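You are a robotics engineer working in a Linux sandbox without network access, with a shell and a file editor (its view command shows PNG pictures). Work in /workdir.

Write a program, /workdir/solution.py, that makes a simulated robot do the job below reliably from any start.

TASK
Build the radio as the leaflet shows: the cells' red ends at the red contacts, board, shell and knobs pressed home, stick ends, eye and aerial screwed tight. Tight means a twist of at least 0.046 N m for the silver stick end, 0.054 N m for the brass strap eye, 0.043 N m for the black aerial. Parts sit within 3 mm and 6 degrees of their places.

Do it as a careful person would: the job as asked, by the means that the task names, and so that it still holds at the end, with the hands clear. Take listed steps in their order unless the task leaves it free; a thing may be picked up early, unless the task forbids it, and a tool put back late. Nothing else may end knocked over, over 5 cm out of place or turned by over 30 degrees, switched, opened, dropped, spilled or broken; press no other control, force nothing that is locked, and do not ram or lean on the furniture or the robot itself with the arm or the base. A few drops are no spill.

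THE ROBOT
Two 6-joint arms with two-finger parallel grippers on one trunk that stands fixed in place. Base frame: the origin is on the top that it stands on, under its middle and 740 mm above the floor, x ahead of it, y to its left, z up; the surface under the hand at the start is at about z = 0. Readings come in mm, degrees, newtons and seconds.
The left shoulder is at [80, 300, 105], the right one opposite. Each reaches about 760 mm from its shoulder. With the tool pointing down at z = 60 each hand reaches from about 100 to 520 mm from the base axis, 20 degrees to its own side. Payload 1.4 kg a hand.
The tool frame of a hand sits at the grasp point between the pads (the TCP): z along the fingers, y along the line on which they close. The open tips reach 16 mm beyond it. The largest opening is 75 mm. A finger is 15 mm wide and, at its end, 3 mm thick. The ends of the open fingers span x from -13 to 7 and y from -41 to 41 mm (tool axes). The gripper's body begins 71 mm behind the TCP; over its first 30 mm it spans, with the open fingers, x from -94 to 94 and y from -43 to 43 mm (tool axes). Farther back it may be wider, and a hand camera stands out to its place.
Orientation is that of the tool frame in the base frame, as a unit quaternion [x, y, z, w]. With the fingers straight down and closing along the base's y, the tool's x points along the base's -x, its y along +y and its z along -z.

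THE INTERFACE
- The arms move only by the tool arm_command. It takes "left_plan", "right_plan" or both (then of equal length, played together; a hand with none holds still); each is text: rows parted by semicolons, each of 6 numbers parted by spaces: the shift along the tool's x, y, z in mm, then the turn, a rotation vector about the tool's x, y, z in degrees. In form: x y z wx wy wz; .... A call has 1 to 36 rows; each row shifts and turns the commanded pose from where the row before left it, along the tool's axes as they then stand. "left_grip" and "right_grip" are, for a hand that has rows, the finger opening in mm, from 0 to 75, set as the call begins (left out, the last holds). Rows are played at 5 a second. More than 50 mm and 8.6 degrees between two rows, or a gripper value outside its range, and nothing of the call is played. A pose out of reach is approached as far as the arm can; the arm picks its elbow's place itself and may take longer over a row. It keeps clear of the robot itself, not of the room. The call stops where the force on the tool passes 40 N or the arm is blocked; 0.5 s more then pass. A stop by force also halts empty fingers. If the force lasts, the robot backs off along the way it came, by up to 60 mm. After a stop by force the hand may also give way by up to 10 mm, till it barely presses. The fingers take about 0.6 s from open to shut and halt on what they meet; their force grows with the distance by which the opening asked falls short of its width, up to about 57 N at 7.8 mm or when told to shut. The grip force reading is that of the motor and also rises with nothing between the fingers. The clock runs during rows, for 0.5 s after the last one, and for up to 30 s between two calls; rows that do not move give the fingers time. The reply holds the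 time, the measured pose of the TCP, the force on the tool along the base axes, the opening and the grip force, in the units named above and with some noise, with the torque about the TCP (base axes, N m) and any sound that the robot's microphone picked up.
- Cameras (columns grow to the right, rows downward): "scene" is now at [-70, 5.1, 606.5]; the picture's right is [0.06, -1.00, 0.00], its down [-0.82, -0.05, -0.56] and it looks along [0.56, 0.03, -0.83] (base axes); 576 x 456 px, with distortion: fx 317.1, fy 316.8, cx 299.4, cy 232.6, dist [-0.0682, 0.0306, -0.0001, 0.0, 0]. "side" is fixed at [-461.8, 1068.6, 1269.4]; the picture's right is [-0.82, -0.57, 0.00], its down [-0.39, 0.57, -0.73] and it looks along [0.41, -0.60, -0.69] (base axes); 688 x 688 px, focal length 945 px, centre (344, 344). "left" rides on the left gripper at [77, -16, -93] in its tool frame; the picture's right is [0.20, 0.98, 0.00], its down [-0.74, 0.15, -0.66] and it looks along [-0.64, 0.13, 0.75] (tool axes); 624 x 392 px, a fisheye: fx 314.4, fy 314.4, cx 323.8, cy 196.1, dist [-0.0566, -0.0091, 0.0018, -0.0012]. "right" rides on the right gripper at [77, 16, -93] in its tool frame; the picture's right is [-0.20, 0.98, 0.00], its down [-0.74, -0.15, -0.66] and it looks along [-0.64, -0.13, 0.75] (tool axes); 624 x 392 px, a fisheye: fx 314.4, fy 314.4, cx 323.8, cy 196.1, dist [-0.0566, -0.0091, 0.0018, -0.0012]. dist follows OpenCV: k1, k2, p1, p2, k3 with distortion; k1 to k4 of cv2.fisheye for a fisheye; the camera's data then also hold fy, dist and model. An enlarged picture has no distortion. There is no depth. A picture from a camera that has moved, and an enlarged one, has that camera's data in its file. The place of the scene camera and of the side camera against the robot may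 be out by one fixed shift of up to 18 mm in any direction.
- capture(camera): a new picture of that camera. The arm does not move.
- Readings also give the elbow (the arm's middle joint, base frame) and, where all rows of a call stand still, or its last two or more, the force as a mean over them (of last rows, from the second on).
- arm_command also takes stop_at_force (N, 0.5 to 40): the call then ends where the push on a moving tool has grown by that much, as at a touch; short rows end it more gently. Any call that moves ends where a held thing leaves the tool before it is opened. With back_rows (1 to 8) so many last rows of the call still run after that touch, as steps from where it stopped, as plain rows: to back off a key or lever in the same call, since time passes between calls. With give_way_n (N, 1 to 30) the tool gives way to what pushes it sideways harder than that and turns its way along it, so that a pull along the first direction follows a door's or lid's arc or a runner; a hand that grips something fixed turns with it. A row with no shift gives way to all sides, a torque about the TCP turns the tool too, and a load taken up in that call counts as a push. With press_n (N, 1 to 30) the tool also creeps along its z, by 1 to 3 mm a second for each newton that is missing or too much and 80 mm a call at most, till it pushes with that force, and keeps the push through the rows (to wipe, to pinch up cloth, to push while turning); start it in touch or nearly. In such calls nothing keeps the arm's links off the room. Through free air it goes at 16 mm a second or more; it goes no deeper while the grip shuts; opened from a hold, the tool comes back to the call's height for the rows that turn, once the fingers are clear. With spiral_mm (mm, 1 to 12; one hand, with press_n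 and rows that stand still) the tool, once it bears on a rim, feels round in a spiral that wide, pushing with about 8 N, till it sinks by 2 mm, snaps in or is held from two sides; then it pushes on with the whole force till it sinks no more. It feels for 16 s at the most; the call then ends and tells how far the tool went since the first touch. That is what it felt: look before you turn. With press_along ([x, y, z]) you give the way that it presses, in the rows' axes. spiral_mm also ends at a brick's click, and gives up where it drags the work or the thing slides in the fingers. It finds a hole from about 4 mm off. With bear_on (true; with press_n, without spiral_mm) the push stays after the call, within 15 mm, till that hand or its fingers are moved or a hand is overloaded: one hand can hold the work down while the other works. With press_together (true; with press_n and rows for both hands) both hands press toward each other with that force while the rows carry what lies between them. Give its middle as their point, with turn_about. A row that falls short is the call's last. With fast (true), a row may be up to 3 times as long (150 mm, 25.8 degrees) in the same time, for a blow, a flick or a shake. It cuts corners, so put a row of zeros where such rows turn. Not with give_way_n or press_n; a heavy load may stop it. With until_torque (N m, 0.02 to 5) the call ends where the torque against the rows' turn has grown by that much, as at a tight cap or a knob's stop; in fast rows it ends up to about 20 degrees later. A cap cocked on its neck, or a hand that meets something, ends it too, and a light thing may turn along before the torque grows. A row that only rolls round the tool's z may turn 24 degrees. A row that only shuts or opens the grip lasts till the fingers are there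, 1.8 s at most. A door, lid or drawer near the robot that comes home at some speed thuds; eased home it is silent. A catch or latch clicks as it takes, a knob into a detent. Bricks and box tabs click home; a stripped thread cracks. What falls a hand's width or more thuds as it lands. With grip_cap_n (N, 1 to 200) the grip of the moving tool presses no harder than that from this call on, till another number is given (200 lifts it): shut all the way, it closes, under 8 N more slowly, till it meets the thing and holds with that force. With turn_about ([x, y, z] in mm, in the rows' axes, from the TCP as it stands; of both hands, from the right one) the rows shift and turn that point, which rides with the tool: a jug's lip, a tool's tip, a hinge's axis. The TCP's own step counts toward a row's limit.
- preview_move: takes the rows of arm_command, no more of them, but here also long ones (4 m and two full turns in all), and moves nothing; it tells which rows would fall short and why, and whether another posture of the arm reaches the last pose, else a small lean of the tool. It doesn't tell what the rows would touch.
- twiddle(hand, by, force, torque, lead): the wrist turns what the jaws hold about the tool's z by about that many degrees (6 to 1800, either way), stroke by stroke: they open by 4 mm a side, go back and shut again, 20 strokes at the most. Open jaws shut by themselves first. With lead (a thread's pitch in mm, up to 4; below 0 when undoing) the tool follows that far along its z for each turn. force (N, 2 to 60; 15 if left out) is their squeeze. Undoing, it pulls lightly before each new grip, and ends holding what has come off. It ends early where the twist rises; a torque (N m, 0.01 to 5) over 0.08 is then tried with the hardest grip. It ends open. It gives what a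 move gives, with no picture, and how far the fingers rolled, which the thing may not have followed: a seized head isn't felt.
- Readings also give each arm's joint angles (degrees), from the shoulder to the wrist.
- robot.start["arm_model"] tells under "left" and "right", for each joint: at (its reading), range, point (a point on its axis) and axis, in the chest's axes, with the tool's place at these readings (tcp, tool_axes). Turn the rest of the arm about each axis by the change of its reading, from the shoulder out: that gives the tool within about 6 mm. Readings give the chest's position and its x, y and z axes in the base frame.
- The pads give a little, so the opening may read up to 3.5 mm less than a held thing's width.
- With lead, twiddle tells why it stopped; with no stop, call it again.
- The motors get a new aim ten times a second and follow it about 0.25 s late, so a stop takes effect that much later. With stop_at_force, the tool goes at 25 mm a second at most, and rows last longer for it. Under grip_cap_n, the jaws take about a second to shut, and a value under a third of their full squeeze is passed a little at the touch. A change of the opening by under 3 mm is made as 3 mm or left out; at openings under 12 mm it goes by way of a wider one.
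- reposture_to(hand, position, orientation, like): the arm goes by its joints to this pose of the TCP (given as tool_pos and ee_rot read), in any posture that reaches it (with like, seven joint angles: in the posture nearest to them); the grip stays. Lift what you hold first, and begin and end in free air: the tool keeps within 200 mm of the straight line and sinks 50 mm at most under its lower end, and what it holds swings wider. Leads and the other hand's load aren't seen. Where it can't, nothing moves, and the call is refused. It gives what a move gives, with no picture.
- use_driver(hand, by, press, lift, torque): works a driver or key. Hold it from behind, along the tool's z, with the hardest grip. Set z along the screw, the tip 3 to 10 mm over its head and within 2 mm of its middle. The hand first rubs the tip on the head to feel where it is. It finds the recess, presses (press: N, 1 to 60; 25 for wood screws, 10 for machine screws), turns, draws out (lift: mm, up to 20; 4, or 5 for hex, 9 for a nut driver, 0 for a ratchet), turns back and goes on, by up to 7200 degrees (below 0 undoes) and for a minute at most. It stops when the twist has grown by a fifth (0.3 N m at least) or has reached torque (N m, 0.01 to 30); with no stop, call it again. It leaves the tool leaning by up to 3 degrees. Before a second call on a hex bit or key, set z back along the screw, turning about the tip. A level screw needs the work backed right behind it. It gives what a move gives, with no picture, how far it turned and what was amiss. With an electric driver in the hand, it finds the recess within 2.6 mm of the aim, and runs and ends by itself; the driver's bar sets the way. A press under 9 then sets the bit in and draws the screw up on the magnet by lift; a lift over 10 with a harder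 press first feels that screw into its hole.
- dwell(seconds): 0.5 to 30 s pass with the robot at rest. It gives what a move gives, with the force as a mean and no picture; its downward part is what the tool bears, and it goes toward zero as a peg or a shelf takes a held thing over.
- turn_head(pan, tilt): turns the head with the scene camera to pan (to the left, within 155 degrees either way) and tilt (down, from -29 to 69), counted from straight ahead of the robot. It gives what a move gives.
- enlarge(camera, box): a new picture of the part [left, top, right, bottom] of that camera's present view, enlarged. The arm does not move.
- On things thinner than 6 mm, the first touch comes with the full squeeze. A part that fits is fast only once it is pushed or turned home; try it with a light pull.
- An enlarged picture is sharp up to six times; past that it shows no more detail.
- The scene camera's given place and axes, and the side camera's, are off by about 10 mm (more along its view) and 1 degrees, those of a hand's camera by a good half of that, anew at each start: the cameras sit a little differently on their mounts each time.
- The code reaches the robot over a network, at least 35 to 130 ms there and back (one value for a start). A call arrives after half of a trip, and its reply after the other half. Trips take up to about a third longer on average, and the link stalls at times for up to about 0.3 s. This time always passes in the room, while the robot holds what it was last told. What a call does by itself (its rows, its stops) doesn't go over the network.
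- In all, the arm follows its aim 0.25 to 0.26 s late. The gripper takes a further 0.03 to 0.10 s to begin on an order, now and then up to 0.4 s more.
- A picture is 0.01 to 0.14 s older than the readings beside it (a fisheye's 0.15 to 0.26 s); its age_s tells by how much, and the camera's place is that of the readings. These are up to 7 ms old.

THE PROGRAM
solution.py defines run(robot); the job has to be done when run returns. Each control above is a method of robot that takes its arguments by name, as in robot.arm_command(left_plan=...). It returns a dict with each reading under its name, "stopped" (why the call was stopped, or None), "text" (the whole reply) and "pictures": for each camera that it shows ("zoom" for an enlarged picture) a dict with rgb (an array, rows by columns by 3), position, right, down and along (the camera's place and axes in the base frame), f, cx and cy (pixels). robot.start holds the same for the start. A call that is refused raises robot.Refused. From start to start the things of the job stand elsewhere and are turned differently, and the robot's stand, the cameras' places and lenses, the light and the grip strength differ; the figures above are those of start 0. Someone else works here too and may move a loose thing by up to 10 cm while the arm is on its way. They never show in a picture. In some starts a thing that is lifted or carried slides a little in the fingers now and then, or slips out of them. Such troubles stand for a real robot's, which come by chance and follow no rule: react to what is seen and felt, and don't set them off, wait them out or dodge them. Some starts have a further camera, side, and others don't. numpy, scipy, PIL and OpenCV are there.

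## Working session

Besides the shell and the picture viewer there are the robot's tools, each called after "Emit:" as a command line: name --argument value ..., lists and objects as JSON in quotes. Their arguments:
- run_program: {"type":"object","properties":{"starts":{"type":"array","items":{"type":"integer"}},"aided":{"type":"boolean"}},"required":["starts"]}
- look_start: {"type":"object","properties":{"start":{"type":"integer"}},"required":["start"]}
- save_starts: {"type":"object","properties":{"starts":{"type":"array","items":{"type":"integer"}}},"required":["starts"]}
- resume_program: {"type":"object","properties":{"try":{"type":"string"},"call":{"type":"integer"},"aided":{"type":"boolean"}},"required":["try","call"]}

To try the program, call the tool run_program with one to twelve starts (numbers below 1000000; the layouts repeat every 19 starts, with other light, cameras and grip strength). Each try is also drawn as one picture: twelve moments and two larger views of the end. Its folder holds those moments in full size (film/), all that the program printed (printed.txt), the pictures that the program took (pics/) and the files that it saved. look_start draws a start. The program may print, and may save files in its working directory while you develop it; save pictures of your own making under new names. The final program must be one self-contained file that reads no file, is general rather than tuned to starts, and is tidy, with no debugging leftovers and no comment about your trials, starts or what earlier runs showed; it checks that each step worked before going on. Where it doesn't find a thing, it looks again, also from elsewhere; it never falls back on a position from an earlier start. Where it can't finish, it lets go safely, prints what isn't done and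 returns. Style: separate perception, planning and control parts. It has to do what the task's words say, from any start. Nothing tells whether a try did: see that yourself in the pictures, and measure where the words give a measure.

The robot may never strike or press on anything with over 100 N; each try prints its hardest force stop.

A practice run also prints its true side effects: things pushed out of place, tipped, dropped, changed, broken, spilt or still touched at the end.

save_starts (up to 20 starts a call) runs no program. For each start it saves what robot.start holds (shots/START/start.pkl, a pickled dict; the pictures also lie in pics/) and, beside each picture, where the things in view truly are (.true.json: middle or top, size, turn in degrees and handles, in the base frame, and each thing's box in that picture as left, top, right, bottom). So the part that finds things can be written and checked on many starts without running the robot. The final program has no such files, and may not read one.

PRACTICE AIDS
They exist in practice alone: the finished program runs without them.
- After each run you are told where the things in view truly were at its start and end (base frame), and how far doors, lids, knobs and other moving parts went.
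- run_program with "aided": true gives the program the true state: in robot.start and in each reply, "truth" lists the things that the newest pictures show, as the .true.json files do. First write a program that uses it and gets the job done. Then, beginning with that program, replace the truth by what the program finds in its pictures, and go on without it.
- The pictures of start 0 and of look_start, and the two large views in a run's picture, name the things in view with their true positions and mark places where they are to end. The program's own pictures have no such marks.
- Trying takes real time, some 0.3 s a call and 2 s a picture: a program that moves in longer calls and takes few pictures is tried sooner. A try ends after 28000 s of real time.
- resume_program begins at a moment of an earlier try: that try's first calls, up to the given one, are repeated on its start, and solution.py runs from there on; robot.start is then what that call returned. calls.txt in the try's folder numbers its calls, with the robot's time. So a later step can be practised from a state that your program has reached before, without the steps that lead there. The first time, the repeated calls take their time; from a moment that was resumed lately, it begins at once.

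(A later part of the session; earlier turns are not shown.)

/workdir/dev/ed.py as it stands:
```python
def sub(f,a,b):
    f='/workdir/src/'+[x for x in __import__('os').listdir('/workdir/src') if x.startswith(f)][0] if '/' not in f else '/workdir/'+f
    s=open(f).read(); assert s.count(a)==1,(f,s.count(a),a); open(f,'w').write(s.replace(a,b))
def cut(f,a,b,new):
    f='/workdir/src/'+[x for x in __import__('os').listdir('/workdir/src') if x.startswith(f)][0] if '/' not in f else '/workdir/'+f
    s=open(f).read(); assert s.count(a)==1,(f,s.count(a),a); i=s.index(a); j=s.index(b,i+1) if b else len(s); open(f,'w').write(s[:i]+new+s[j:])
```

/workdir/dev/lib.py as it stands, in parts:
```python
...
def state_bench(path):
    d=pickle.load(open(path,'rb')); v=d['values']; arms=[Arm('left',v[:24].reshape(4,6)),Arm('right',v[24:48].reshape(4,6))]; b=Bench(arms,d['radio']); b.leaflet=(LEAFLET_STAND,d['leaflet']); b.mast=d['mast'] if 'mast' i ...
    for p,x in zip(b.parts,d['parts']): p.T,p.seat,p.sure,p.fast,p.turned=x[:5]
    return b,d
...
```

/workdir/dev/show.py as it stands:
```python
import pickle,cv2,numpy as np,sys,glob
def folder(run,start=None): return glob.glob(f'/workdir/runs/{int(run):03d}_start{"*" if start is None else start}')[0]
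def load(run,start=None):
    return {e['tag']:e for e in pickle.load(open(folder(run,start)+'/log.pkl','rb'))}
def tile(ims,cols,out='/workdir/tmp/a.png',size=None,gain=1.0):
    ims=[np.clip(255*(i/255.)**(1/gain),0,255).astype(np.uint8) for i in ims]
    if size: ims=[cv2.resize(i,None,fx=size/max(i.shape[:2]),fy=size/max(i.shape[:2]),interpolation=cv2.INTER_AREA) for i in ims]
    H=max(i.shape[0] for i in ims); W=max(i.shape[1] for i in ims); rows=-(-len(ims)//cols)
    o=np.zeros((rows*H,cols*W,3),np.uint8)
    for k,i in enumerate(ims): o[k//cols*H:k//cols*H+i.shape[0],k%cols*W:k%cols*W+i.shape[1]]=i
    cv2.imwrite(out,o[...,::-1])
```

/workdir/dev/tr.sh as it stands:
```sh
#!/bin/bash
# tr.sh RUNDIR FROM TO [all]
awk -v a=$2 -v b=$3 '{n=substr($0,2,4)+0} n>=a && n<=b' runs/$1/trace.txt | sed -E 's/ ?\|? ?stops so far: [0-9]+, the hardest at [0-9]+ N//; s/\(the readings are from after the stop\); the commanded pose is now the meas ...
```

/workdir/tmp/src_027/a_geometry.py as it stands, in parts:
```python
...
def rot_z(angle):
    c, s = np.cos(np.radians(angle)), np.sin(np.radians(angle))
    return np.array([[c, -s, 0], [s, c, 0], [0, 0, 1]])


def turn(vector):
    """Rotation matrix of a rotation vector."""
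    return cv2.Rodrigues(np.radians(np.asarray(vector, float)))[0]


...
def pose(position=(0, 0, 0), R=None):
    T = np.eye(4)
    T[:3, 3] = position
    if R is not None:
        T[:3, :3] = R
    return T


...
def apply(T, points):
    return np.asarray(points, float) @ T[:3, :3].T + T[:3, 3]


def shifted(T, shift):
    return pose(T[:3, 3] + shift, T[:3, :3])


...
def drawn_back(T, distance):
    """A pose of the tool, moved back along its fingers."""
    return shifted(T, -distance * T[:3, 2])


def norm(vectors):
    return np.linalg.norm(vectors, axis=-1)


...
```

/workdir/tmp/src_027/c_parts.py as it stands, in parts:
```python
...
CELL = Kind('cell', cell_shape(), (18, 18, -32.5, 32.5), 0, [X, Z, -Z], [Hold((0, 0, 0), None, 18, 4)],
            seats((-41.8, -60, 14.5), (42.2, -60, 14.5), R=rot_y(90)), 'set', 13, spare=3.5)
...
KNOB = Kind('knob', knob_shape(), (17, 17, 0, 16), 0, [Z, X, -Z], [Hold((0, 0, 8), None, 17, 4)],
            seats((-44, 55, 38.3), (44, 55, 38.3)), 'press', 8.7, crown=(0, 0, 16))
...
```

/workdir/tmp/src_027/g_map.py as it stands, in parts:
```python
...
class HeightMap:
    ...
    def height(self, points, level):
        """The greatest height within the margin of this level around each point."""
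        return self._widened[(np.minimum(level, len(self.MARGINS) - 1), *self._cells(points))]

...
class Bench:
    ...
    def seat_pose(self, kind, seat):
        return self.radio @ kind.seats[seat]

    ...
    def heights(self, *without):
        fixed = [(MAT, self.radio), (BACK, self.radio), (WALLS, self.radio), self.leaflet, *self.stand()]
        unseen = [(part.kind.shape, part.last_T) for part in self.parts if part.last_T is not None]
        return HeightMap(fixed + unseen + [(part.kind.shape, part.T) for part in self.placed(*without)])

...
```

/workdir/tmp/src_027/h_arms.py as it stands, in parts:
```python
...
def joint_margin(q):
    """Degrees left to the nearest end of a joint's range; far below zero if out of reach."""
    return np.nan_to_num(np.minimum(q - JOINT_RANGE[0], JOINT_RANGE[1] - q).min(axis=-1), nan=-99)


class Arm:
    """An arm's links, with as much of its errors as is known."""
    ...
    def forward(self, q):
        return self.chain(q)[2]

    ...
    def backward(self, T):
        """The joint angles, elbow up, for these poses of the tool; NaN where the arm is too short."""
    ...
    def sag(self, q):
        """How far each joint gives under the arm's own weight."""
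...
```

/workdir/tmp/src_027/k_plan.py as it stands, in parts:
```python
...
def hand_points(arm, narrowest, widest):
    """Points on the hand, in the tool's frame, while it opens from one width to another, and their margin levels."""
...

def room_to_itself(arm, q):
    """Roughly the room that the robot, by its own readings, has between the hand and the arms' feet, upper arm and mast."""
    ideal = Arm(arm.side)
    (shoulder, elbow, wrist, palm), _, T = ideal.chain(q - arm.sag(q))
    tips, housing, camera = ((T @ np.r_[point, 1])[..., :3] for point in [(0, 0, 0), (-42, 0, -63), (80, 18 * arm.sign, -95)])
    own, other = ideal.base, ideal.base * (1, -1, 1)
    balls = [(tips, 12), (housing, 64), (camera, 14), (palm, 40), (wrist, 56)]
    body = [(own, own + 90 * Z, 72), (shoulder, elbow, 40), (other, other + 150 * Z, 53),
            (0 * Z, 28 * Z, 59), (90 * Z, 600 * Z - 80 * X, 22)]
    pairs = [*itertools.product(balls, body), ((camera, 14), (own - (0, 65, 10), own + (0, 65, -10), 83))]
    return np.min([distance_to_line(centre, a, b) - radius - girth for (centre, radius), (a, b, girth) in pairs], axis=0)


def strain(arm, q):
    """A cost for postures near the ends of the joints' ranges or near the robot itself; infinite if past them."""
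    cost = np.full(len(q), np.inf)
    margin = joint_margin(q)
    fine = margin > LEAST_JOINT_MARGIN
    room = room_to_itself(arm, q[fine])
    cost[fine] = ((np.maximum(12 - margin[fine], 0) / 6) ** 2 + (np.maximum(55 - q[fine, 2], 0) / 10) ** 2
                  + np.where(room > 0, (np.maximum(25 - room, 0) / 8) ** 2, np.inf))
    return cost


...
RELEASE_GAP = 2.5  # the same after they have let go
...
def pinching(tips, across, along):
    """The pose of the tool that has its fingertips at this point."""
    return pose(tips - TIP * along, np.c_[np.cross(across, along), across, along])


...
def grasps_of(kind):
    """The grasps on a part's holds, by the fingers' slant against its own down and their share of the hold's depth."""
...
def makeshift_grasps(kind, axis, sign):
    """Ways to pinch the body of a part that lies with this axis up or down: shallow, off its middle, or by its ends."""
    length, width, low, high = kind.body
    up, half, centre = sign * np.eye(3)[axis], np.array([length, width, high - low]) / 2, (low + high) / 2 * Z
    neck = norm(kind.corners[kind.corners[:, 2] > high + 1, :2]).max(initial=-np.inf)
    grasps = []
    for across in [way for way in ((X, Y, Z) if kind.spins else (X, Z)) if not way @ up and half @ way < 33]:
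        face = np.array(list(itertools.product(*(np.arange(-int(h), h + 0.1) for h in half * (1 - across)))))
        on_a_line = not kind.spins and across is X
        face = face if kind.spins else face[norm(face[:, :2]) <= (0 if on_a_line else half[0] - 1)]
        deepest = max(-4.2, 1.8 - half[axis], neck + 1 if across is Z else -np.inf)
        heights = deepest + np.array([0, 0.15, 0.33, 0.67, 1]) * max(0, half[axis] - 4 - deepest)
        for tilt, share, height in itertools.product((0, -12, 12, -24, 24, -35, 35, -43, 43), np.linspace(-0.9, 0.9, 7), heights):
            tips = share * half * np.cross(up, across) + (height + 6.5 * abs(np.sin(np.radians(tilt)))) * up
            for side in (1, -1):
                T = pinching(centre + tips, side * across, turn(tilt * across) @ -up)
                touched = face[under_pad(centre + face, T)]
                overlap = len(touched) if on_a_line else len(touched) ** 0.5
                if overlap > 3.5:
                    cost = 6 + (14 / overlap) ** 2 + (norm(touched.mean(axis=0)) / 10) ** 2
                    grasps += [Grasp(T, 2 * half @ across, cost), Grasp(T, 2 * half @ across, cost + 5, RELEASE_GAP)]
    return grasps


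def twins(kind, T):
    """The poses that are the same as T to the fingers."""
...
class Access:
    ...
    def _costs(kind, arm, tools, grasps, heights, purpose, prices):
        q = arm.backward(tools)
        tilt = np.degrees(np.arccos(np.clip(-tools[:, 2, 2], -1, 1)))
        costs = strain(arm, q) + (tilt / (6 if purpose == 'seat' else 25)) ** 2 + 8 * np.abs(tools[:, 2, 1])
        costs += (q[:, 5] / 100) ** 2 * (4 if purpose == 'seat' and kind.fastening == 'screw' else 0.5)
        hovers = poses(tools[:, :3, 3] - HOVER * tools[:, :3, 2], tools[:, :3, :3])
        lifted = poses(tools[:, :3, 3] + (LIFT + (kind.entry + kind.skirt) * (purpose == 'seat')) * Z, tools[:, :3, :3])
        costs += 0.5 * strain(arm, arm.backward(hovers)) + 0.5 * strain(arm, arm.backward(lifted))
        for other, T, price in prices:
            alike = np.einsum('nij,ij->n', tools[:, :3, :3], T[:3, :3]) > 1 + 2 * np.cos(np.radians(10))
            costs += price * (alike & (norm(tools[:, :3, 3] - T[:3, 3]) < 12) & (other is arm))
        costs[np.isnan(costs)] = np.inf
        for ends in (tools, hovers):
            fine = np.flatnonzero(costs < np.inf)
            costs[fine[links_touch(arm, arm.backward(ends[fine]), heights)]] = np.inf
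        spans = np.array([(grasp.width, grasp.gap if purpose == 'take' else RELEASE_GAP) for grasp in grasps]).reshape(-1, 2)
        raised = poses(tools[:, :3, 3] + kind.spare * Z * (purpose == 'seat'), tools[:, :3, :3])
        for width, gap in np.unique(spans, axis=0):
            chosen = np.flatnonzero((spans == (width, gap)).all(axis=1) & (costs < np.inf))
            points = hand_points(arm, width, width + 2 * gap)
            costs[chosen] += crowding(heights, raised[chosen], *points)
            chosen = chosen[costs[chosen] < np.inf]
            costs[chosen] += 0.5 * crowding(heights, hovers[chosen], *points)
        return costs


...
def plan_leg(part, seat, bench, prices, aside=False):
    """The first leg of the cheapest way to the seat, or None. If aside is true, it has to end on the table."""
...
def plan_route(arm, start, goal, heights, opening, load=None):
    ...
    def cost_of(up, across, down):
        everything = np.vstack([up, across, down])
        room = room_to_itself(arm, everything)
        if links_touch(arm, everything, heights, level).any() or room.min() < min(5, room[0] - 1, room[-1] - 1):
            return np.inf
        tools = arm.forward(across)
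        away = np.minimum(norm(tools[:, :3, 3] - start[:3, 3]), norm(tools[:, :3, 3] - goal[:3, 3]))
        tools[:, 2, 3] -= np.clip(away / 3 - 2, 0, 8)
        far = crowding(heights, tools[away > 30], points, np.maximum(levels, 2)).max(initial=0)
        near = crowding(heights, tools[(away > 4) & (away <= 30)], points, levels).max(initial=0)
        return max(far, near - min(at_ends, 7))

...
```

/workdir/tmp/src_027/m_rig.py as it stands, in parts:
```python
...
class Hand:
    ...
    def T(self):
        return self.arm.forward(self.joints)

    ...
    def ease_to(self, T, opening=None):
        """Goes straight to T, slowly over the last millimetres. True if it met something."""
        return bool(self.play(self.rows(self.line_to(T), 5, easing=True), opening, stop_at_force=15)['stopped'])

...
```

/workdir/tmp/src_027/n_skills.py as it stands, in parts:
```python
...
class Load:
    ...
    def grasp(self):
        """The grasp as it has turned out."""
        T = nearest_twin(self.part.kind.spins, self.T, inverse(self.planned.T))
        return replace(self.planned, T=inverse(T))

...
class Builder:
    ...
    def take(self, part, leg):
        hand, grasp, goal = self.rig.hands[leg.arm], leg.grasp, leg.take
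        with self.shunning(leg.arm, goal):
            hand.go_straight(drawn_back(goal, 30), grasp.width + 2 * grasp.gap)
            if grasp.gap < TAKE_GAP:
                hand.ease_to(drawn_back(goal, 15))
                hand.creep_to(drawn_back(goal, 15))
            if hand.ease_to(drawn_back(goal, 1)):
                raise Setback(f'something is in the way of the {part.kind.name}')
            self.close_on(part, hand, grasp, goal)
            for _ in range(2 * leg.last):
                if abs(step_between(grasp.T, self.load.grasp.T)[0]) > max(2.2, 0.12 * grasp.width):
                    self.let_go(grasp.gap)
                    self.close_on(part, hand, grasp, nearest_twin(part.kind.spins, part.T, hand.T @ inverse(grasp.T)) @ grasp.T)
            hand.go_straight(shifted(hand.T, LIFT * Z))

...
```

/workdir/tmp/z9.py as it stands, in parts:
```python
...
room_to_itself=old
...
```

```bash
cd /workdir && export PYTHONPATH=$PYTHONPATH:/workdir/dev && grep -n "out of reach" runs/027_start120/trace.txt | sed -E 's/left hand out of reach, approached as far as the arm can//' | cut -c1-260 | awk 'NR%5==1' | head -14; grep "leg left slant 90m" runs/027_start120/trace.txt | cut -c1-160 | uniq -f3 | head -24; W=200 dev/tr.sh 027_start120 231 240 all | head -20; sed -n 228,232p runs/027_start120/calls.txt | cut -c1-400; ls runs/026_start101; cat tmp/z9.py | head -40 | cut -c1-250
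```

```text
214:[ 230  340.8]   . l arm_com 9 {'stop_at_force': 15} [66.57 -8.06 42.86] F [-0.3, 0.2, 0.3] w 74.6 0.1  : row 2 (row 2: the arm would meet the robot's body; short by 5.0 mm and 0.0 degrees)
238:[ 258  383.6]   . l arm_com 9 {'stop_at_force': 15} [65.6  -7.67 44.42] F [0.0, 0.1, 1.2] w 75.0 0.1  : row 2 (row 2: the arm would meet the robot's body; short by 3.0 mm and 0.0 degrees)
262:[ 286  425.1]   . l arm_com 9 {'stop_at_force': 15} [64.64 -5.83 44.03] F [0.5, 1.5, 1.1] w 75.0 0.1  : row 3 (row 3: the arm would meet the robot's body; short by 4.0 mm and 0.0 degrees)
286:[ 314  472.0]   . l arm_com 9 {'stop_at_force': 15} [65.57 -7.72 43.04] F [-0.5, 0.7, 2.1] w 75.0 0.1  : row 4 (row 4: the arm would meet the robot's body; short by 5.0 mm and 0.0 degrees)
307:[ 340  510.4]   . l arm_com 9 {'stop_at_force': 15} [66.18 -7.26 35.42] F [0.5, 1.6, 0.9] w 75.0 0.1  : row 4 (row 4: the arm would meet the robot's body; short by 4.0 mm and 0.0 degrees)
333:[ 370  562.2]   . l arm_com 9 {'stop_at_force': 15} [66.23 -8.27 38.91] F [0.1, -1.1, 1.2] w 74.8 0.1  : row 3 (row 3: the arm would meet the robot's body; short by 5.0 mm and 0.0 degrees)
354:[ 396  601.8]   . l arm_com 8 {'stop_at_force': 15} [64.25 -6.83 44.24] F [0.1, 0.9, -0.2] w 75.0 0.0  : row 3 (row 3: the arm would meet the robot's body; short by 4.0 mm and 0.0 degrees)
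380:[ 426  654.2]   . l arm_com 9 {'stop_at_force': 15} [65.96 -8.65 44.63] F [-0.1, 1.7, 0.9] w 74.8 0.1  : row 2 (row 2: the arm would meet the robot's body; short by 4.0 mm and 0.0 degrees)
406:[ 456  704.2]   . l arm_com 9 {'stop_at_force': 15} [64.46 -6.86 42.62] F [1.3, 0.5, -0.1] w 74.6 0.0  : row 4 (row 4: the arm would meet the robot's body; short by 5.0 mm and 0.0 degrees)
430:[ 484  746.1]   . l arm_com 9 {'stop_at_force': 15} [65.61 -7.13 40.79] F [0.0, 1.2, 1.1] w 74.6 0.1  : row 3 (row 3: the arm would meet the robot's body; short by 4.0 mm and 0.0 degrees)
456:[ 514  797.3]   . l arm_com 9 {'stop_at_force': 15} [66.18 -7.38 41.55] F [0.4, -1.4, -0.1] w 75.0 0.1  : row 4 (row 4: the arm would meet the robot's body; short by 5.0 mm and 0.0 degrees)
[ 196  283.4] leg left slant 90m last False cost 48.4 take [ 58. -11.  22.] put [390. 298.  30.] q [ 68.  17. 115.  49.  62.  78.]
[ 226  330.5]  leg left slant 90m last False cost 48.4 take [ 58. -11.  22.] put [390. 298.  30.] q [ 68.  17. 115.  49.  62.  78.]
[ 228  336.8]  leg left slant 90m last False cost 44.4 take [58. -9. 22.] put [390. 298.  30.] q [ 68.  17. 116.  49.  62.  78.]
[ 252  357.4]  leg left slant 90m last False cost 61.4 take [58. -9. 22.] put [390. 298.  30.] q [ 68.  17. 116.  49.  62.  78.]
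[ 254  376.4]  leg left slant 90m last False cost 52.3 take [58. -9. 22.] put [390. 298.  30.] q [ 68.  17. 116.  49.  62.  78.]
[ 256  380.0]  leg left slant 90m last False cost 50.7 take [58. -9. 22.] put [390. 298.  30.] q [ 68.  16. 116.  49.  62.  78.]
[ 280  400.0]  leg left slant 90m last False cost 65.2 take [55. -9. 28.] put [390. 301.  36.] q [ 64.  21. 115.  51.  51.  72.]
[ 282  417.8]  leg left slant 90m last False cost 50.6 take [ 54. -10.  28.] put [ 216. -137.   36.] q [ 65.  21. 115.  51.  51.  73.]
[ 284  421.1]  leg left slant 90m last False cost 54.1 take [55. -9. 28.] put [390. 301.  36.] q [ 64.  21. 115.  51.  51.  72.]
[ 308  441.5]  leg left slant 90mg last False cost 63.8 take [ 51. -40.  23.] put [ 232. -121.   30.] q [88. 26. 93. 56. 85.  9.]
[ 310  460.7]  leg left slant 90m last False cost 62.2 take [ 53. -10.  28.] put [ 216. -137.   36.] q [ 65.  21. 114.  51.  52.  73.]
[ 312  467.4]  leg left slant 90m last False cost 62.8 take [54. -9. 28.] put [390. 301.  36.] q [ 65.  21. 114.  51.  52.  72.]
[ 336  488.1]  leg left slant 90m last False cost 70.4 take [57. -9. 22.] put [390. 298.  30.] q [ 68.  17. 115.  49.  62.  78.]
[ 338  505.6]  leg left slant 90m last False cost 59.9 take [59. -9. 22.] put [390. 298.  30.] q [ 68.  17. 116.  49.  62.  78.]
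[ 362  527.1]  leg left slant 90m last False cost 76.2 take [ 53. -10.  28.] put [ 216. -137.   36.] q [ 65.  21. 115.  51.  51.  73.]
[ 364  545.2]  leg left slant 90mg last False cost 56.9 take [ 52. -40.  23.] put [ 232. -121.   30.] q [88. 26. 93. 56. 85.  9.]
[ 366  551.9]  leg left slant 90m last False cost 71.6 take [58. -9. 22.] put [390. 298.  30.] q [ 68.  17. 115.  49.  62.  78.]
[ 392  578.6]  leg left slant 90m last False cost 81.3 take [ 55. -10.  28.] put [390. 301.  36.] q [ 64.  21. 114.  51.  52.  72.]
[ 394  597.3]  leg left slant 90m last False cost 72.2 take [55. -9. 28.] put [390. 301.  36.] q [ 64.  21. 115.  51.  51.  72.]
[ 418  618.4]  leg left slant 90m last False cost 85.8 take [58. -9. 22.] put [390. 298.  30.] q [ 68.  16. 116.  49.  62.  78.]
[ 420  635.8]  leg left slant 90mg last False cost 57.0 take [ 52. -40.  23.] put [ 232. -121.   30.] q [88. 26. 93. 56. 85.  9.]
[ 422  643.9]  leg left slant 90m last False cost 79.9 take [57. -9. 22.] put [390. 298.  30.] q [ 68.  17. 115.  49.  62.  78.]
[ 448  670.8]  leg left slant 90m last False cost 89.9 take [ 54. -10.  28.] put [390. 301.  36.] q [ 65.  21. 114.  51.  52.  72.]
[ 450  688.9]  leg left slant 90m last False cost 51.7 take [ 53. -39.  22.] put [ 232. -121.   30.] q [88. 26. 93. 56. 85.  9.]
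[ 231 341.6] . l arm_com 2 [66.57 -7.95 42.76] F [-0.2, 0.3, 1.7] w 74.6 0.1 left hand out of reach, approached as far as the arm can: row 1 (row 1: the arm would meet the robot's body; short by 4.0 m
[ 232 342.4] . l arm_com 2 [66.47 -7.95 42.76] F [0.2, 0.5, 0.3] w 74.6 0.0 left hand out of reach, approached as far as the arm can: row 1 (row 1: the arm would meet the robot's body; short by 5.0 mm
[ 233 343.2] . l arm_com 2 [66.47 -7.95 42.66] F [0.0, 1.0, 0.4] w 74.6 0.1 left hand out of reach, approached as far as the arm can: row 1 (row 1: the arm would meet the robot's body; short by 5.0 mm
[ 234 344.0] . l arm_com 2 [66.47 -7.95 42.66] F [-0.2, 0.2, 0.1] w 74.6 0.0 left hand out of reach, approached as far as the arm can: row 1 (row 1: the arm would meet the robot's body; short by 5.0 m
[ 235 346.6] . l arm_com 1 {'grip_cap_n': 45.0, 'left_grip': 0.0} [65.64 -8.46 41.68] F [0.0, 0.7, -0.9] w 0.0 32.6 
[ 236 348.0] . l arm_com 1 {'left_grip': 75.0} [65.75 -8.96 41.78] F [0.2, 0.6, 0.9] w 75.0 0.0 
[ 236 348.0] SETBACK take the fingers did not close on the cell
[ 236 348.0] FAILED cell the fingers did not close on the cell
[ 236 348.0] recover 1
[ 237 349.9] . l arm_com 6 [83.2 -5.01 82.76] F [-0.5, -0.3, -0.8] w 75.0 0.1 
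[ 237 349.9] survey
[ 238 357.4] . l arm_com 34 [327.23 361.19 426.85] F [1.3, -0.5, -2.0] w 75.0 0.1 
228 336.9 s enlarge
229 339.8 s arm_command
230 340.8 s arm_command
231 341.6 s arm_command
232 342.4 s arm_command
calls.txt
film
film.png
pics
prev.pkl
printed.txt
solution.py
exec(open('/workdir/dev/lib.py').read())
rng=np.random.default_rng(1); out=[]
# candidates for the cell at the mast
bench,d=state_bench('runs/025_start101/state/0339.pkl'); part=bench.parts[2]
STAND=Shape().add(Shape().lathe(O,[(0,50),(57,50),(57,33),(85,33)]).solid(np.vstack([85*Z+22*circle(8),(-50,0,400)+22*circle(8)])),pose((-14,-1,0)))
old=room_to_itself; room_to_itself=lambda arm,q: old(arm,q)+60
H=bench.heights(part); gs=makeshift_grasps(CELL,1,1)+grasps_of(CELL)
for arm in bench.arms:
    tools=np.array([t@g.T for t in twins(CELL,part.T) for g in gs]); G=np.array(gs*2); k=np.flatnonzero((tools[:,2,2]<-.76)&(np.abs(tools[:,2,1])<.33))
    c=Access._costs(CELL,arm,tools[k],G[k],H,'take',())+[g.cost for g in G[k]]; o=np.argsort(c); o=o[np.isfinite(c[o])]
    print(arm.side,len(o))
    for j in o[:14]:
        q=arm.backward(tools[k[j]]); print('  ',round(c[j],1),tools[k[j]][:3,3],tools[k[j]][:3,2],q.round(),round(float(old(arm,q))))
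    for j in o[:30]:
        for T in (tools[k[j]],drawn_back(tools[k[j]],45)):
            q=arm.backward(T); out.append(('cell',arm.side,(q-arm.sag(q)).round(2).tolist()))
room_to_itself=old
for side in ('left','right'):
    arm=Arm(side); q=rng.uniform([20,-50,120,-15,65,-70],[110,10,170,75,115,70],(200000,6)); T=arm.forward(q); cam=(T@[77,16*arm.sign,-93,1])[:,:3]
    k=np.flatnonzero((T[:,2,3]>18)&(T[:,2,3]<80)&(T[:,2,2]<-.45)&(np.abs(T[:,2,1])<.33)&(cam[:,2]>25)&(cam[:,2]<100)&(T[:,0,3]>120)); k=k[old(arm,q[k])>0]; k=k[old(arm,q[k])<70]
    print(side,len(k)); out+=[('fold',side,q[j].round(2).tolist()) for j in k[:170]]
out+=[('fold','right',[66,-26,152.5,15,96,0])]
src=''.join(open(f).read() for f in sorted(glob.glob('src/*.py')))
src+=f'''
import pickle
CASES={out!r}
def run(robot):
    rig=Rig(robot); H={{a.side:h for a,h in rig.hands.items()}}; res=[]
    for side in ('left','right'):
        other=H['right' if side=='left' else 'left']; hand=H[side]
        sw=0 if other.arm.side=='right' else -20
        other.follow([between(other.joints,np.array([sw,-5,95,62,90,0.])),between(np.array([sw,-5,95,62,90,0.]),np.array([sw,-35,95,45,90,100.]))])
        hand.follow([between(hand.joints,np.array([30,10,105,62,90,0.]))])
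        hand.grip(27); hand.play([np.zeros(6)])
        def ask(q):
            q0=hand.ideal.backward(hand.read_pose); T=hand.ideal.forward(q)
            P=[hand.read_pose]+list(hand.ideal.forward(np.linspace(q0,q,7)[1:]))
            try: return robot.preview_move(**{{side+'_plan':plan_text([step_between(A,B) for A,B in itertools.pairwise(P)])}})['text']
            except robot.Refused as e: return 'REFUSED '+str(e)
        for name,s,q in CASES:
```

```bash
cd /workdir && export PYTHONPATH=$PYTHONPATH:/workdir/dev OMP_NUM_THREADS=1 && tail -8 tmp/z9.py | cut -c1-250; ls runs/010*/; cat > tmp/m4.py <<'EOF'
exec(open('/workdir/dev/lib.py').read())
r=pickle.load(open('runs/026_start101/prev.pkl','rb')); print(len(r),str(r[0])[:500])
r=pickle.load(open(glob.glob('runs/010*/prev.pkl')[0],'rb')); print(len(r),str(r[0])[:500])
b,d=state_bench('runs/027_start120/state/0226.pkl'); arm=b.arms[0]; print(b.mast[:3,3],arm.base,arm.offsets, b.arms[1].base,b.arms[1].offsets)
part=[p for p in b.parts if p.kind is CELL and p.seat is None][0]; print(part.T)
leg=plan_leg(part,b.seat_pose(CELL,1),b,[]); print(leg.take)
for back in (0,10,20,30,45):
    q=arm.backward(drawn_back(leg.take,back)); T=Arm('left').forward(q-arm.sag(q)); P,L=hand_points(arm,75,75); W=apply(T,P)
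    dist=np.hypot(np.maximum(norm(W[:,:2])-50,0),np.maximum(W[:,2]-45,0)); j=dist.argmin()
    print(back,T[:3,3],room_to_itself(arm,q[None]),dist[j],P[j],W[j])
EOF
python tmp/m4.py 2>&1 | cut -c1-600
```

```text
                t=ask(q) if joint_margin(q)>0 else 'short joint'
                if 'short' in t: lo=r; last=t
                else: hi=r
            print(side,ang,yaw,z,round(hi,1),last[-70:].replace(chr(10),' '))
        hand.follow([between(hand.joints,np.array([0,-5,95,62,90,0.]))])
    pickle.dump(res,open('prev.pkl','wb')); print(len(res))
'''
open('solution.py','w').write(src); print(len(out))
calls.txt
film
film.png
pics
prev.pkl
printed.txt
solution.py
397 ('cell', 'left', array([ 68.11,  18.04, 113.23,  50.13,  61.63,  77.07]), 27, 'every row is in reach')
500 (array([[  0.99,   0.1 ,   0.  , 160.54],
       [  0.1 ,  -0.99,   0.  , 189.8 ],
       [  0.  ,   0.  ,  -1.  ,  24.92],
       [  0.  ,   0.  ,   0.  ,   1.  ]]), array([  63.68,  -30.82,  149.87,   60.96,   90.  , -110.37]), "left hand would fall short: row 4 (row 4: the arm would meet the robot's body; short by 13.0 mm and 13.0 degrees; no clear posture reaches the last pose from here; it does with the tool turned by [15.0, 2.0, 0.0] degrees about the base axes)")
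[-18.59   0.77   0.01] [ 57.11 302.06  -3.24] [ 1.04  0.78  0.41  2.8   3.03 -0.66] [  63.71 -303.07   -5.86] [ 0.6   0.66 -0.44  4.74 -0.78  3.7 ]
[[  0.     0.99  -0.16  46.53]
 [ -0.     0.16   0.99 -13.17]
 [  1.    -0.     0.     8.83]
 [  0.     0.     0.     1.  ]]
[[ -0.9   -0.16  -0.4   58.28]
 [ -0.15   0.99  -0.06 -11.24]
 [  0.41   0.    -0.91  21.89]
 [  0.     0.     0.     1.  ]]
0 [ 66.39 -29.75  39.97] [2.73] 0.0 [ 3.75 38.5  16.  ] [48.35  4.76 24.6 ]
10 [ 70.81 -28.8   48.88] [8.24] 0.06376983000395597 [ 7.  40.5 16. ] [49.54  7.2  34.85]
20 [ 75.22 -27.84  57.8 ] [14.56] 4.5684955159625105 [ 7.  40.5 16. ] [53.96  8.15 43.72]
30 [ 79.62 -26.88  66.71] [21.52] 11.831191805083511 [ 7.  40.5 16. ] [58.36  9.09 52.6 ]
45 [ 86.21 -25.44  80.07] [32.88] 26.210192300247943 [ 7.  40.5 16. ] [64.96 10.52 65.91]
```

```bash
cd /workdir && export PYTHONPATH=$PYTHONPATH:/workdir/dev OMP_NUM_THREADS=1 && grep -E "saw cell|leg left slant 90m" runs/027_start120/trace.txt | cut -c1-150 | awk '{n=substr($0,2,4)+0} (n>=306 && n<=312) || (n>=360&&n<=366) || (n>=418 && n<=424)|| (n>=448 && n<=454)'; cat > tmp/m4.py <<'EOF'
exec(open('/workdir/dev/lib.py').read())
b,d=state_bench('runs/027_start120/state/0226.pkl'); part=[p for p in b.parts if p.kind is CELL and p.seat is None][0]
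H=b.heights(part); grasps=makeshift_grasps(CELL,1,1)+grasps_of(CELL)
for arm in b.arms:
    tools=np.array([t@g.T for t in twins(CELL,part.T) for g in grasps]); G_=[g for t in range(2) for g in grasps]
    q=arm.backward(tools); k=np.flatnonzero((joint_margin(q)>3.5)&(tools[:,2,2]<-.64)&np.array([g.width<20 for g in G_])); print(arm.side,len(k))
    rows=[]
    for i in k:
        P,L=hand_points(arm,G_[i].width,G_[i].width+2*G_[i].gap); W=apply(tools[i],P); room=W[:,2]-H.height(W,L)-np.where(L==0,1.2,3); j=room.argmin()
        rows.append((min(room_to_itself(arm,q[i:i+1])[0],room[j]+5),tools[i,:3,3].round(),tools[i,:3,2].round(1),tools[i,:3,0].round(1),round(G_[i].cost),G_[i].gap,room_to_itself(arm,q[i:i+1]).round(),P[j].round(),W[j].round(),room[j].round(1)))
    for r in sorted(rows,key=lambda r:-r[0])[:24:2]: print(*r[1:])
EOF
python tmp/m4.py 2>&1 | cut -c1-200
```

```text
[ 308  441.5]  leg left slant 90mg last False cost 63.8 take [ 51. -40.  23.] put [ 232. -121.   30.] q [88. 26. 93. 56. 85.  9.]
[ 310  460.7]  saw cell 0.74 [ 46.6 -11.2   9.1] up [ 1.   -0.    0.01] vs truth [-0.1  1.4  0.1]
[ 310  460.7]  leg left slant 90m last False cost 62.2 take [ 53. -10.  28.] put [ 216. -137.   36.] q [ 65.  21. 114.  51.  52.  73.]
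[ 312  467.4]  saw cell 0.77 [ 45.2 -10.8   8.9] up [ 1. -0. -0.] vs truth [-1.5  1.7 -0.1]
[ 312  467.4]  leg left slant 90m last False cost 62.8 take [54. -9. 28.] put [390. 301.  36.] q [ 65.  21. 114.  51.  52.  72.]
[ 362  527.1]  leg left slant 90m last False cost 76.2 take [ 53. -10.  28.] put [ 216. -137.   36.] q [ 65.  21. 115.  51.  51.  73.]
[ 364  545.2]  saw cell 0.77 [ 47.2 -10.9   9.2] up [ 1.   -0.   -0.01] vs truth [0.4 1.7 0.2]
[ 364  545.2]  leg left slant 90mg last False cost 56.9 take [ 52. -40.  23.] put [ 232. -121.   30.] q [88. 26. 93. 56. 85.  9.]
[ 366  551.9]  saw cell 0.71 [ 46.1 -11.    9. ] up [ 1. -0.  0.] vs truth [-0.7  1.6  0. ]
[ 366  551.9]  leg left slant 90m last False cost 71.6 take [58. -9. 22.] put [390. 298.  30.] q [ 68.  17. 115.  49.  62.  78.]
[ 418  618.4]  leg left slant 90m last False cost 85.8 take [58. -9. 22.] put [390. 298.  30.] q [ 68.  16. 116.  49.  62.  78.]
[ 420  635.8]  saw cell 0.75 [ 46.9 -11.    9.3] up [ 1.   -0.   -0.01] vs truth [0.2 1.6 0.3]
[ 420  635.8]  leg left slant 90mg last False cost 57.0 take [ 52. -40.  23.] put [ 232. -121.   30.] q [88. 26. 93. 56. 85.  9.]
[ 422  643.9]  saw cell 0.73 [ 45.8 -11.    9. ] up [ 1. -0.  0.] vs truth [-1.   1.5 -0. ]
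[ 422  643.9]  leg left slant 90m last False cost 79.9 take [57. -9. 22.] put [390. 298.  30.] q [ 68.  17. 115.  49.  62.  78.]
[ 424  651.8]  saw cell 0.73 [ 45.  -11.2   8.9] up [ 1. -0. -0.] vs truth [-1.7  1.3 -0.1]
[ 448  670.8]  leg left slant 90m last False cost 89.9 take [ 54. -10.  28.] put [390. 301.  36.] q [ 65.  21. 114.  51.  52.  72.]
[ 450  688.9]  saw cell 0.74 [ 47.5 -10.7   9.1] up [ 1.   -0.   -0.01] vs truth [0.7 1.8 0.1]
[ 450  688.9]  leg left slant 90m last False cost 51.7 take [ 53. -39.  22.] put [ 232. -121.   30.] q [88. 26. 93. 56. 85.  9.]
[ 452  695.3]  saw cell 0.74 [ 46.4 -11.    9. ] up [ 1. -0.  0.] vs truth [-0.3  1.5  0. ]
[ 452  695.3]  leg left slant 90m last False cost 82.7 take [ 56. -10.  28.] put [390. 301.  36.] q [ 64.  21. 114.  52.  52.  72.]
[ 454  701.4]  saw cell 0.77 [ 45.9 -10.7   8.9] up [ 1. -0. -0.] vs truth [-0.8  1.8 -0.1]
left 167
[ 51. -42.  22.] [-0.  0. -1.] [-0.2  1.   0. ] 16 5.0 [3.] [  7. -34. -41.] [ 17. -41.  63.] 3.0
[ 51. -42.  21.] [-0.  0. -1.] [-0.2  1.   0. ] 16 5.0 [3.] [  7. -34. -41.] [ 17. -41.  62.] 1.6
[ 50. -36.  23.] [-0.   0.2 -1. ] [-0.2  1.   0.2] 14 5.0 [3.] [ -6. -17.  16.] [ 34. -41.   6.] 4.9
[ 50. -36.  22.] [-0.   0.2 -1. ] [-0.2  1.   0.2] 11 5.0 [3.] [ -6. -17.  16.] [ 34. -41.   5.] 3.5
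[ 50. -32.  22.] [-0.  0. -1.] [-0.2  1.   0. ] 11 5.0 [1.] [  7. -25. -19.] [ 24. -30.  41.] -19.0
[ 50. -32.  21.] [-0.  0. -1.] [-0.2  1.   0. ] 11 5.0 [1.] [  7. -25. -19.] [ 24. -30.  40.] -20.4
[ 48. -20.  23.] [-0.1  0.4 -0.9] [-0.2  0.9  0.4] 17 2.5 [-11.] [  7. -14.  16.] [31. -9. 12.] -46.7
[ 48. -20.  23.] [-0.1  0.4 -0.9] [-0.2  0.9  0.4] 12 5.0 [-11.] [  0. -17.  16.] [ 30. -16.   9.] -49.3
[ 48. -20.  22.] [-0.1  0.4 -0.9] [-0.2  0.9  0.4] 8 5.0 [-11.] [  0. -17.  16.] [ 30. -16.   7.] -50.7
[ 47. -16.  22.] [-0.   0.2 -1. ] [-0.2  1.   0.2] 12 2.5 [-12.] [  7. -12.  16.] [33. -8.  7.] -50.7
[44. -0. 23.] [-0.1  0.4 -0.9] [-0.2  0.9  0.4] 18 2.5 [-23.] [ -6. -12.  16.] [32. -1.  6.] -52.0
[44. -0. 22.] [-0.1  0.4 -0.9] [-0.2  0.9  0.4] 14 2.5 [-23.] [ -6. -12.  16.] [32. -1.  5.] -53.3
right 175
[ 52. -43.  22.] [-0.1  0.7 -0.7] [ 0.1 -0.7 -0.7] 24 5.0 [-14.] [ 7. 10. 16.] [ 41. -39.   6.] 4.4
[ 52. -43.  21.] [-0.1  0.7 -0.7] [ 0.1 -0.7 -0.7] 17 5.0 [-15.] [ 7. 10. 16.] [ 41. -39.   4.] 3.0
[41. 22. 22.] [ 0.1 -0.4 -0.9] [ 0.2 -0.9  0.4] 28 5.0 [-10.] [-6. 14. 16.] [27. 19.  5.] -53.3
[ 50. -34.  21.] [-0.1  0.7 -0.7] [ 0.1 -0.7 -0.7] 14 5.0 [-20.] [-94.  44. -62.] [  2. -15. 130.] -272.8
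[ 51. -41.  23.] [-0.1  0.6 -0.8] [ 0.1 -0.8 -0.6] 29 2.5 [-22.] [-94.  42. -62.] [  4.  -8. 128.] -275.4
[ 48. -24.  21.] [-0.1  0.7 -0.7] [ 0.1 -0.7 -0.7] 19 2.5 [-26.] [-77.  42. -62.] [  5. -17. 119.] -284.3
[ 51. -41.  23.] [-0.1  0.6 -0.8] [ 0.1 -0.8 -0.6] 24 5.0 [-22.] [-77.  44. -62.] [  3. -22. 118.] -285.1
[ 51. -41.  21.] [-0.1  0.6 -0.8] [ 0.1 -0.8 -0.6] 16 5.0 [-23.] [-77.  44. -62.] [  3. -22. 117.] -286.5
[ 48. -24.  21.] [-0.1  0.7 -0.7] [ 0.1 -0.7 -0.7] 14 5.0 [-26.] [-78.  39. -52.] [  6.  -9. 112.] -291.0
[ 50. -32.  21.] [-0.1  0.6 -0.8] [ 0.1 -0.8 -0.6] 14 5.0 [-28.] [-78.  39. -52.] [  6.  -5. 109.] -294.2
[ 51. -39.  23.] [-0.1  0.4 -0.9] [ 0.2 -0.9 -0.4] 29 2.5 [-32.] [-78.  36. -52.] [  7.   4. 103.] -300.4
[ 47. -14.  21.] [-0.1  0.7 -0.7] [ 0.1 -0.7 -0.7] 12 5.0 [-31.] [-64.  39. -52.] [  6. -10. 102.] -300.7
```

```bash
cd /workdir && export PYTHONPATH=$PYTHONPATH:/workdir/dev OMP_NUM_THREADS=1 && cat > tmp/e2.py <<'EOF'
from ed import *
sub('k_','''def room_to_itself(arm, q):''','''def room_to_itself(arm, q, opening):''')
sub('k_','''    own, other = ideal.base, ideal.base * (1, -1, 1)
    balls = [(tips, 12), (housing, 64), (camera, 14), (palm, 40), (wrist, 56)]
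''','''    own, other, spread = ideal.base, ideal.base * (1, -1, 1), T[:, :3, 1] * np.reshape(opening / 2 + 2, (-1, 1))
    balls = [(tips, 12), (tips + spread, 4), (tips - spread, 4), (housing, 64), (camera, 14), (palm, 40), (wrist, 56)]
''')
sub('k_','''def strain(arm, q):''','''def strain(arm, q, opening=20):''')
sub('k_','''    room = room_to_itself(arm, q[fine])''','''    room = room_to_itself(arm, q[fine], np.broadcast_to(opening, len(q))[fine])''')
sub('k_','''        room = room_to_itself(arm, everything)''','''        room = room_to_itself(arm, everything, opening)''')
sub('k_','''        costs = strain(arm, q) + (tilt / (6 if purpose == 'seat' else 25)) ** 2 + 8 * np.abs(tools[:, 2, 1])
''','''        spans = np.array([(grasp.width, grasp.gap if purpose == 'take' else RELEASE_GAP) for grasp in grasps]).reshape(-1, 2)
        costs = strain(arm, q, spans @ (1, 2)) + (tilt / (6 if purpose == 'seat' else 25)) ** 2 + 8 * np.abs(tools[:, 2, 1])
''')
sub('k_','''        spans = np.array([(grasp.width, grasp.gap if purpose == 'take' else RELEASE_GAP) for grasp in grasps]).reshape(-1, 2)
        raised =''','''        raised =''')
sub('k_','''    """Ways to pinch the body of a part that lies with this axis up or down: shallow, off its middle, or by its ends."""''',
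'''    """Ways to pinch the body of a part that lies with this axis up or down: shallow, askew, off its middle, or by its ends."""''')
sub('k_','''            for side in (1, -1):
                T = pinching(centre + tips, side * across, turn(tilt * across) @ -up)
''','''            for side, roll in itertools.product((1, -1), (0, -10, 10) if on_a_line else (0,)):
                T = pose(R=rot_z(roll)) @ pinching(centre + tips, side * across, turn(tilt * across) @ -up)
''')
sub('n_','''            if hand.ease_to(drawn_back(goal, 1)):
''','''            if hand.ease_to(drawn_back(goal, 1)) or norm((hand.T - goal)[:3, 3]) > 9:
''')
EOF
python tmp/e2.py && cat > tmp/m4.py <<'EOF'
exec(open('/workdir/dev/lib.py').read())
import time
for f in ('027_start120/state/0226','025_start101/state/0339'):
  b,d=state_bench(f'runs/{f}.pkl')
  for part in [p for p in b.parts if p.kind in (CELL,KNOB) and p.seat is None and p.T[2,2]<.5]:
    T=part.T
    for dx in (-2,0,2):
        part.T=shifted(T,dx*X); t=time.time(); leg=plan_leg(part,b.seat_pose(part.kind,1),b,[])
        print(part.kind.name,dx,leg and (leg.arm.side,round(leg.cost,1),leg.grasp.width,leg.grasp.gap,round(leg.grasp.cost,1),leg.take[:3,3].round(),leg.take[:3,2].round(2),leg.arm.backward(leg.take).round(),room_to_itself(leg.arm,leg.arm.backward(leg.take)[None],leg.grasp.width+10).round()),round(time.time()-t,1))
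EOF
python tmp/m4.py 2>&1 | sed 's/np.float64//g; s/array//g' | cut -c1-220;  W=200 dev/tr.sh 027_start117 395 430 | grep -v "MISS\|radio seen" | head -50;  W=200 dev/tr.sh 027_start117 470 500 | grep -v "MISS\|radio seen" | head -30
```

```text
cell -2 ('left', (52.3), (18.0), 5.0, (16.3), ([ 52., -42.,  22.]), ([-0.17, -0.03, -0.98]), ([84., 26., 93., 55., 75.,  5.]), ([11.])) 2.7
cell 0 ('left', (47.5), (18.0), 5.0, (16.3), ([ 54., -42.,  22.]), ([-0.17, -0.03, -0.98]), ([83., 26., 93., 55., 75.,  5.]), ([12.])) 2.1
cell 2 ('left', (46.8), (18.0), 5.0, (16.3), ([ 56., -42.,  22.]), ([-0.17, -0.03, -0.98]), ([83., 27., 93., 55., 75.,  4.]), ([13.])) 2.0
knob -2 ('left', (51.3), 17, 5.0, 1.3, ([297.,  21.,  37.]), ([ 0.  , -0.01, -1.  ]), ([ 51.,  31.,  84.,  62.,  85., -35.]), ([156.])) 3.5
knob 0 ('left', (51.3), 17, 5.0, 1.3, ([299.,  21.,  37.]), ([ 0.  , -0.01, -1.  ]), ([ 51.,  31.,  83.,  62.,  85., -36.]), ([156.])) 3.6
knob 2 ('right', (51.2), 17, 5.0, 1.3, ([301.,  21.,  37.]), ([ 0.  , -0.01, -1.  ]), ([ 57.,  40.,  70.,  66.,  90., -38.]), ([156.])) 3.6
cell -2 ('left', (47.1), (18.0), 5.0, (16.3), ([ 55., -45.,  21.]), ([-0.17, -0.03, -0.98]), ([84., 27., 93., 56., 75.,  4.]), ([13.])) 1.9
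cell 0 ('left', (46.5), (18.0), 5.0, (16.3), ([ 57., -45.,  21.]), ([-0.17, -0.03, -0.98]), ([83., 27., 93., 56., 75.,  4.]), ([14.])) 1.9
cell 2 ('left', (45.9), (18.0), 5.0, (16.3), ([ 59., -45.,  21.]), ([-0.17, -0.03, -0.98]), ([83., 27., 93., 56., 75.,  3.]), ([16.])) 2.5
knob -2 ('left', (69.7), (17.0), 5.0, (9.3), ([122., 254.,  22.]), ([-0.2 ,  0.18, -0.96]), ([ 27., -14., 144.,  62.,  90.,  26.]), ([8.])) 4.7
knob 0 ('left', (68.3), (17.0), 5.0, (9.3), ([124., 254.,  22.]), ([-0.2 ,  0.18, -0.96]), ([ 27., -13., 144.,  62.,  90.,  26.]), ([10.])) 3.9
knob 2 ('left', (67.3), (17.0), 5.0, (9.3), ([126., 254.,  22.]), ([-0.2 ,  0.18, -0.96]), ([ 27., -13., 144.,  62.,  90.,  25.]), ([11.])) 4.2
[ 395 572.7] leg None
[ 395 572.7] make_way switch False
[ 395 572.7] line_up stick end 0
[ 395 572.7] leg right slant 90m last False cost 60.4 take [393. -97. 27.] put [ 178. -118. 27.] q [29. 42. 70. 74. 91. 15.]
[ 398 588.8] saw stick end 0.71 [394.4 -91.9 14.1] up [1. 0. 0.01] vs truth [-0.8 1.3 0.1]
[ 398 588.8] leg right slant 90 last False cost 45.5 take [396. -92. 26.] put [ 182. -121. 26.] q [29. 43. 68. 74. 91. 14.]
[ 400 593.1] saw stick end 0.72 [394.2 -91.8 14.1] up [1. 0. 0.01] vs truth [-1. 1.5 0.1]
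[ 400 593.1] leg right slant 90 last False cost 43.4 take [396. -91. 27.] put [ 182. -121. 26.] q [29. 43. 69. 74. 91. 14.]
[ 400 593.1] take stick end
[ 402 599.4] . r arm_com 8 {'stop_at_force': 15} [395.38 -90.12 29.69] F [-0.6, 0.6, 0.8] w 21.6 0.1 
[ 405 602.5] . r arm_com 1 {'grip_cap_n': 45.0, 'right_grip': 0.0} [397.35 -91.72 24.92] F [0.1, 0.6, 0.0] w 10.7 45.6 
[ 406 602.5] held stick end 0.73 moved [-0.11 0. 0.01] [ 0. 0.27 -0. ] vs truth [-1.2 1.7 -0.4]
[ 407 604.2] set_down 0
[ 409 607.5] held stick end 0.63 moved [ 0.01 -0.02 -0.02] [0.03 0.18 0. ] vs truth [-1.1 0.6 0.5]
[ 411 610.5] . r arm_com 4 {'stop_at_force': 15} [ 181.75 -121.1 25.52] F [-1.5, 0.1, 2.9] w 10.7 45.9 
[ 413 613.6] leg None
[ 413 613.6] make_way switch False
[ 413 613.6] SETBACK make_way no hand can get the switch to its seat
[ 413 613.6] SETBACK line_up no hand can get the switch to its seat
[ 413 613.6] FAILED switch no hand can get the switch to its seat
[ 413 613.6] recover 0
[ 414 617.0] survey
[ 424 623.0] STEP switch 0
[ 424 623.0] leg None
[ 424 623.0] leg None
[ 424 623.0] line_up switch 0
[ 424 623.0] leg None
[ 424 623.0] make_way switch False
[ 426 641.0] saw switch 0.82 [302.4 -31.7 32.3] up [0. 0. 1.] vs truth [-0.7 -0.2 0.3]
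[ 426 641.0] leg None
[ 426 641.0] make_way switch False
[ 426 641.0] SETBACK make_way no hand can get the switch to its seat
[ 426 641.0] SETBACK line_up no hand can get the switch to its seat
[ 426 641.0] FAILED switch no hand can get the switch to its seat
[ 426 641.0] recover 0
[ 426 641.0] survey
[ 472 728.5] STEP switch 0
[ 472 728.5] leg None
[ 472 728.5] leg None
[ 472 728.5] line_up switch 0
[ 472 728.5] leg None
[ 472 728.5] make_way switch False
[ 474 746.6] saw switch 0.8 [302.4 -31.6 32.3] up [0. 0. 1.] vs truth [-0.7 -0.1 0.3]
[ 474 746.6] leg None
[ 474 746.6] make_way switch False
[ 474 746.6] SETBACK make_way no hand can get the switch to its seat
[ 474 746.6] SETBACK line_up no hand can get the switch to its seat
[ 474 746.6] FAILED switch no hand can get the switch to its seat
[ 474 746.6] recover 0
[ 474 746.6] survey
[ 484 755.7] STEP switch 0
[ 484 755.7] leg left slant 0 last True cost 7.9 take [302. -32. 36.] put [326. 266. 40.] q [50. 33. 82. 63. 92. 82.]
[ 484 755.7] leg right slant 90 last False cost 52.8 take [ 177. -253. 21.] put [ 386. -194. 29.] q [ 34. -20. 146. 59. 92. -49.]
[ 484 755.7] line_up switch 0
[ 484 755.7] leg left slant 0 last True cost 7.9 take [302. -32. 36.] put [326. 266. 40.] q [50. 33. 82. 63. 92. 82.]
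[ 486 770.0] saw switch 0.86 [304.8 -30.9 32.2] up [ 0.01 -0. 1. ] vs truth [1.7 0.6 0.2]
[ 486 770.0] leg left slant 0 last True cost 4.9 take [305. -31. 36.] put [326. 266. 40.] q [50. 33. 82. 63. 92. 82.]
[ 486 770.0] take switch
[ 488 774.5] . l arm_com 9 {'stop_at_force': 15} [304.36 -30.25 37.85] F [-0.4, -0.1, 0.7] w 30.1 0.1 
[ 491 777.6] . l arm_com 1 {'grip_cap_n': 45.0, 'left_grip': 0.0} [306.74 -30.13 33.92] F [0.6, -0.1, -0.1] w 19.1 44.5 
[ 492 777.6] held switch 0.86 moved [ 1.84 0.24 -0.02] [0.11 0.23 0.14] vs truth [ 0.6 -0.8 0.3]
[ 496 781.9] . l arm_com 1 {'grip_cap_n': 45.0, 'left_grip': 0.0} [301.72 -32.55 37.04] F [0.2, 1.5, 0.1] w 19.1 45.7 
[ 497 781.9] held switch 0.84 moved [-0.2 0.3 -0. ] [ 0.33 -0.2 0.22] vs truth [0.5 0.1 0.5]
[ 498 783.5] insert 0
[ 498 783.5] carry_over 0
[ 499 788.0] aim 0
```

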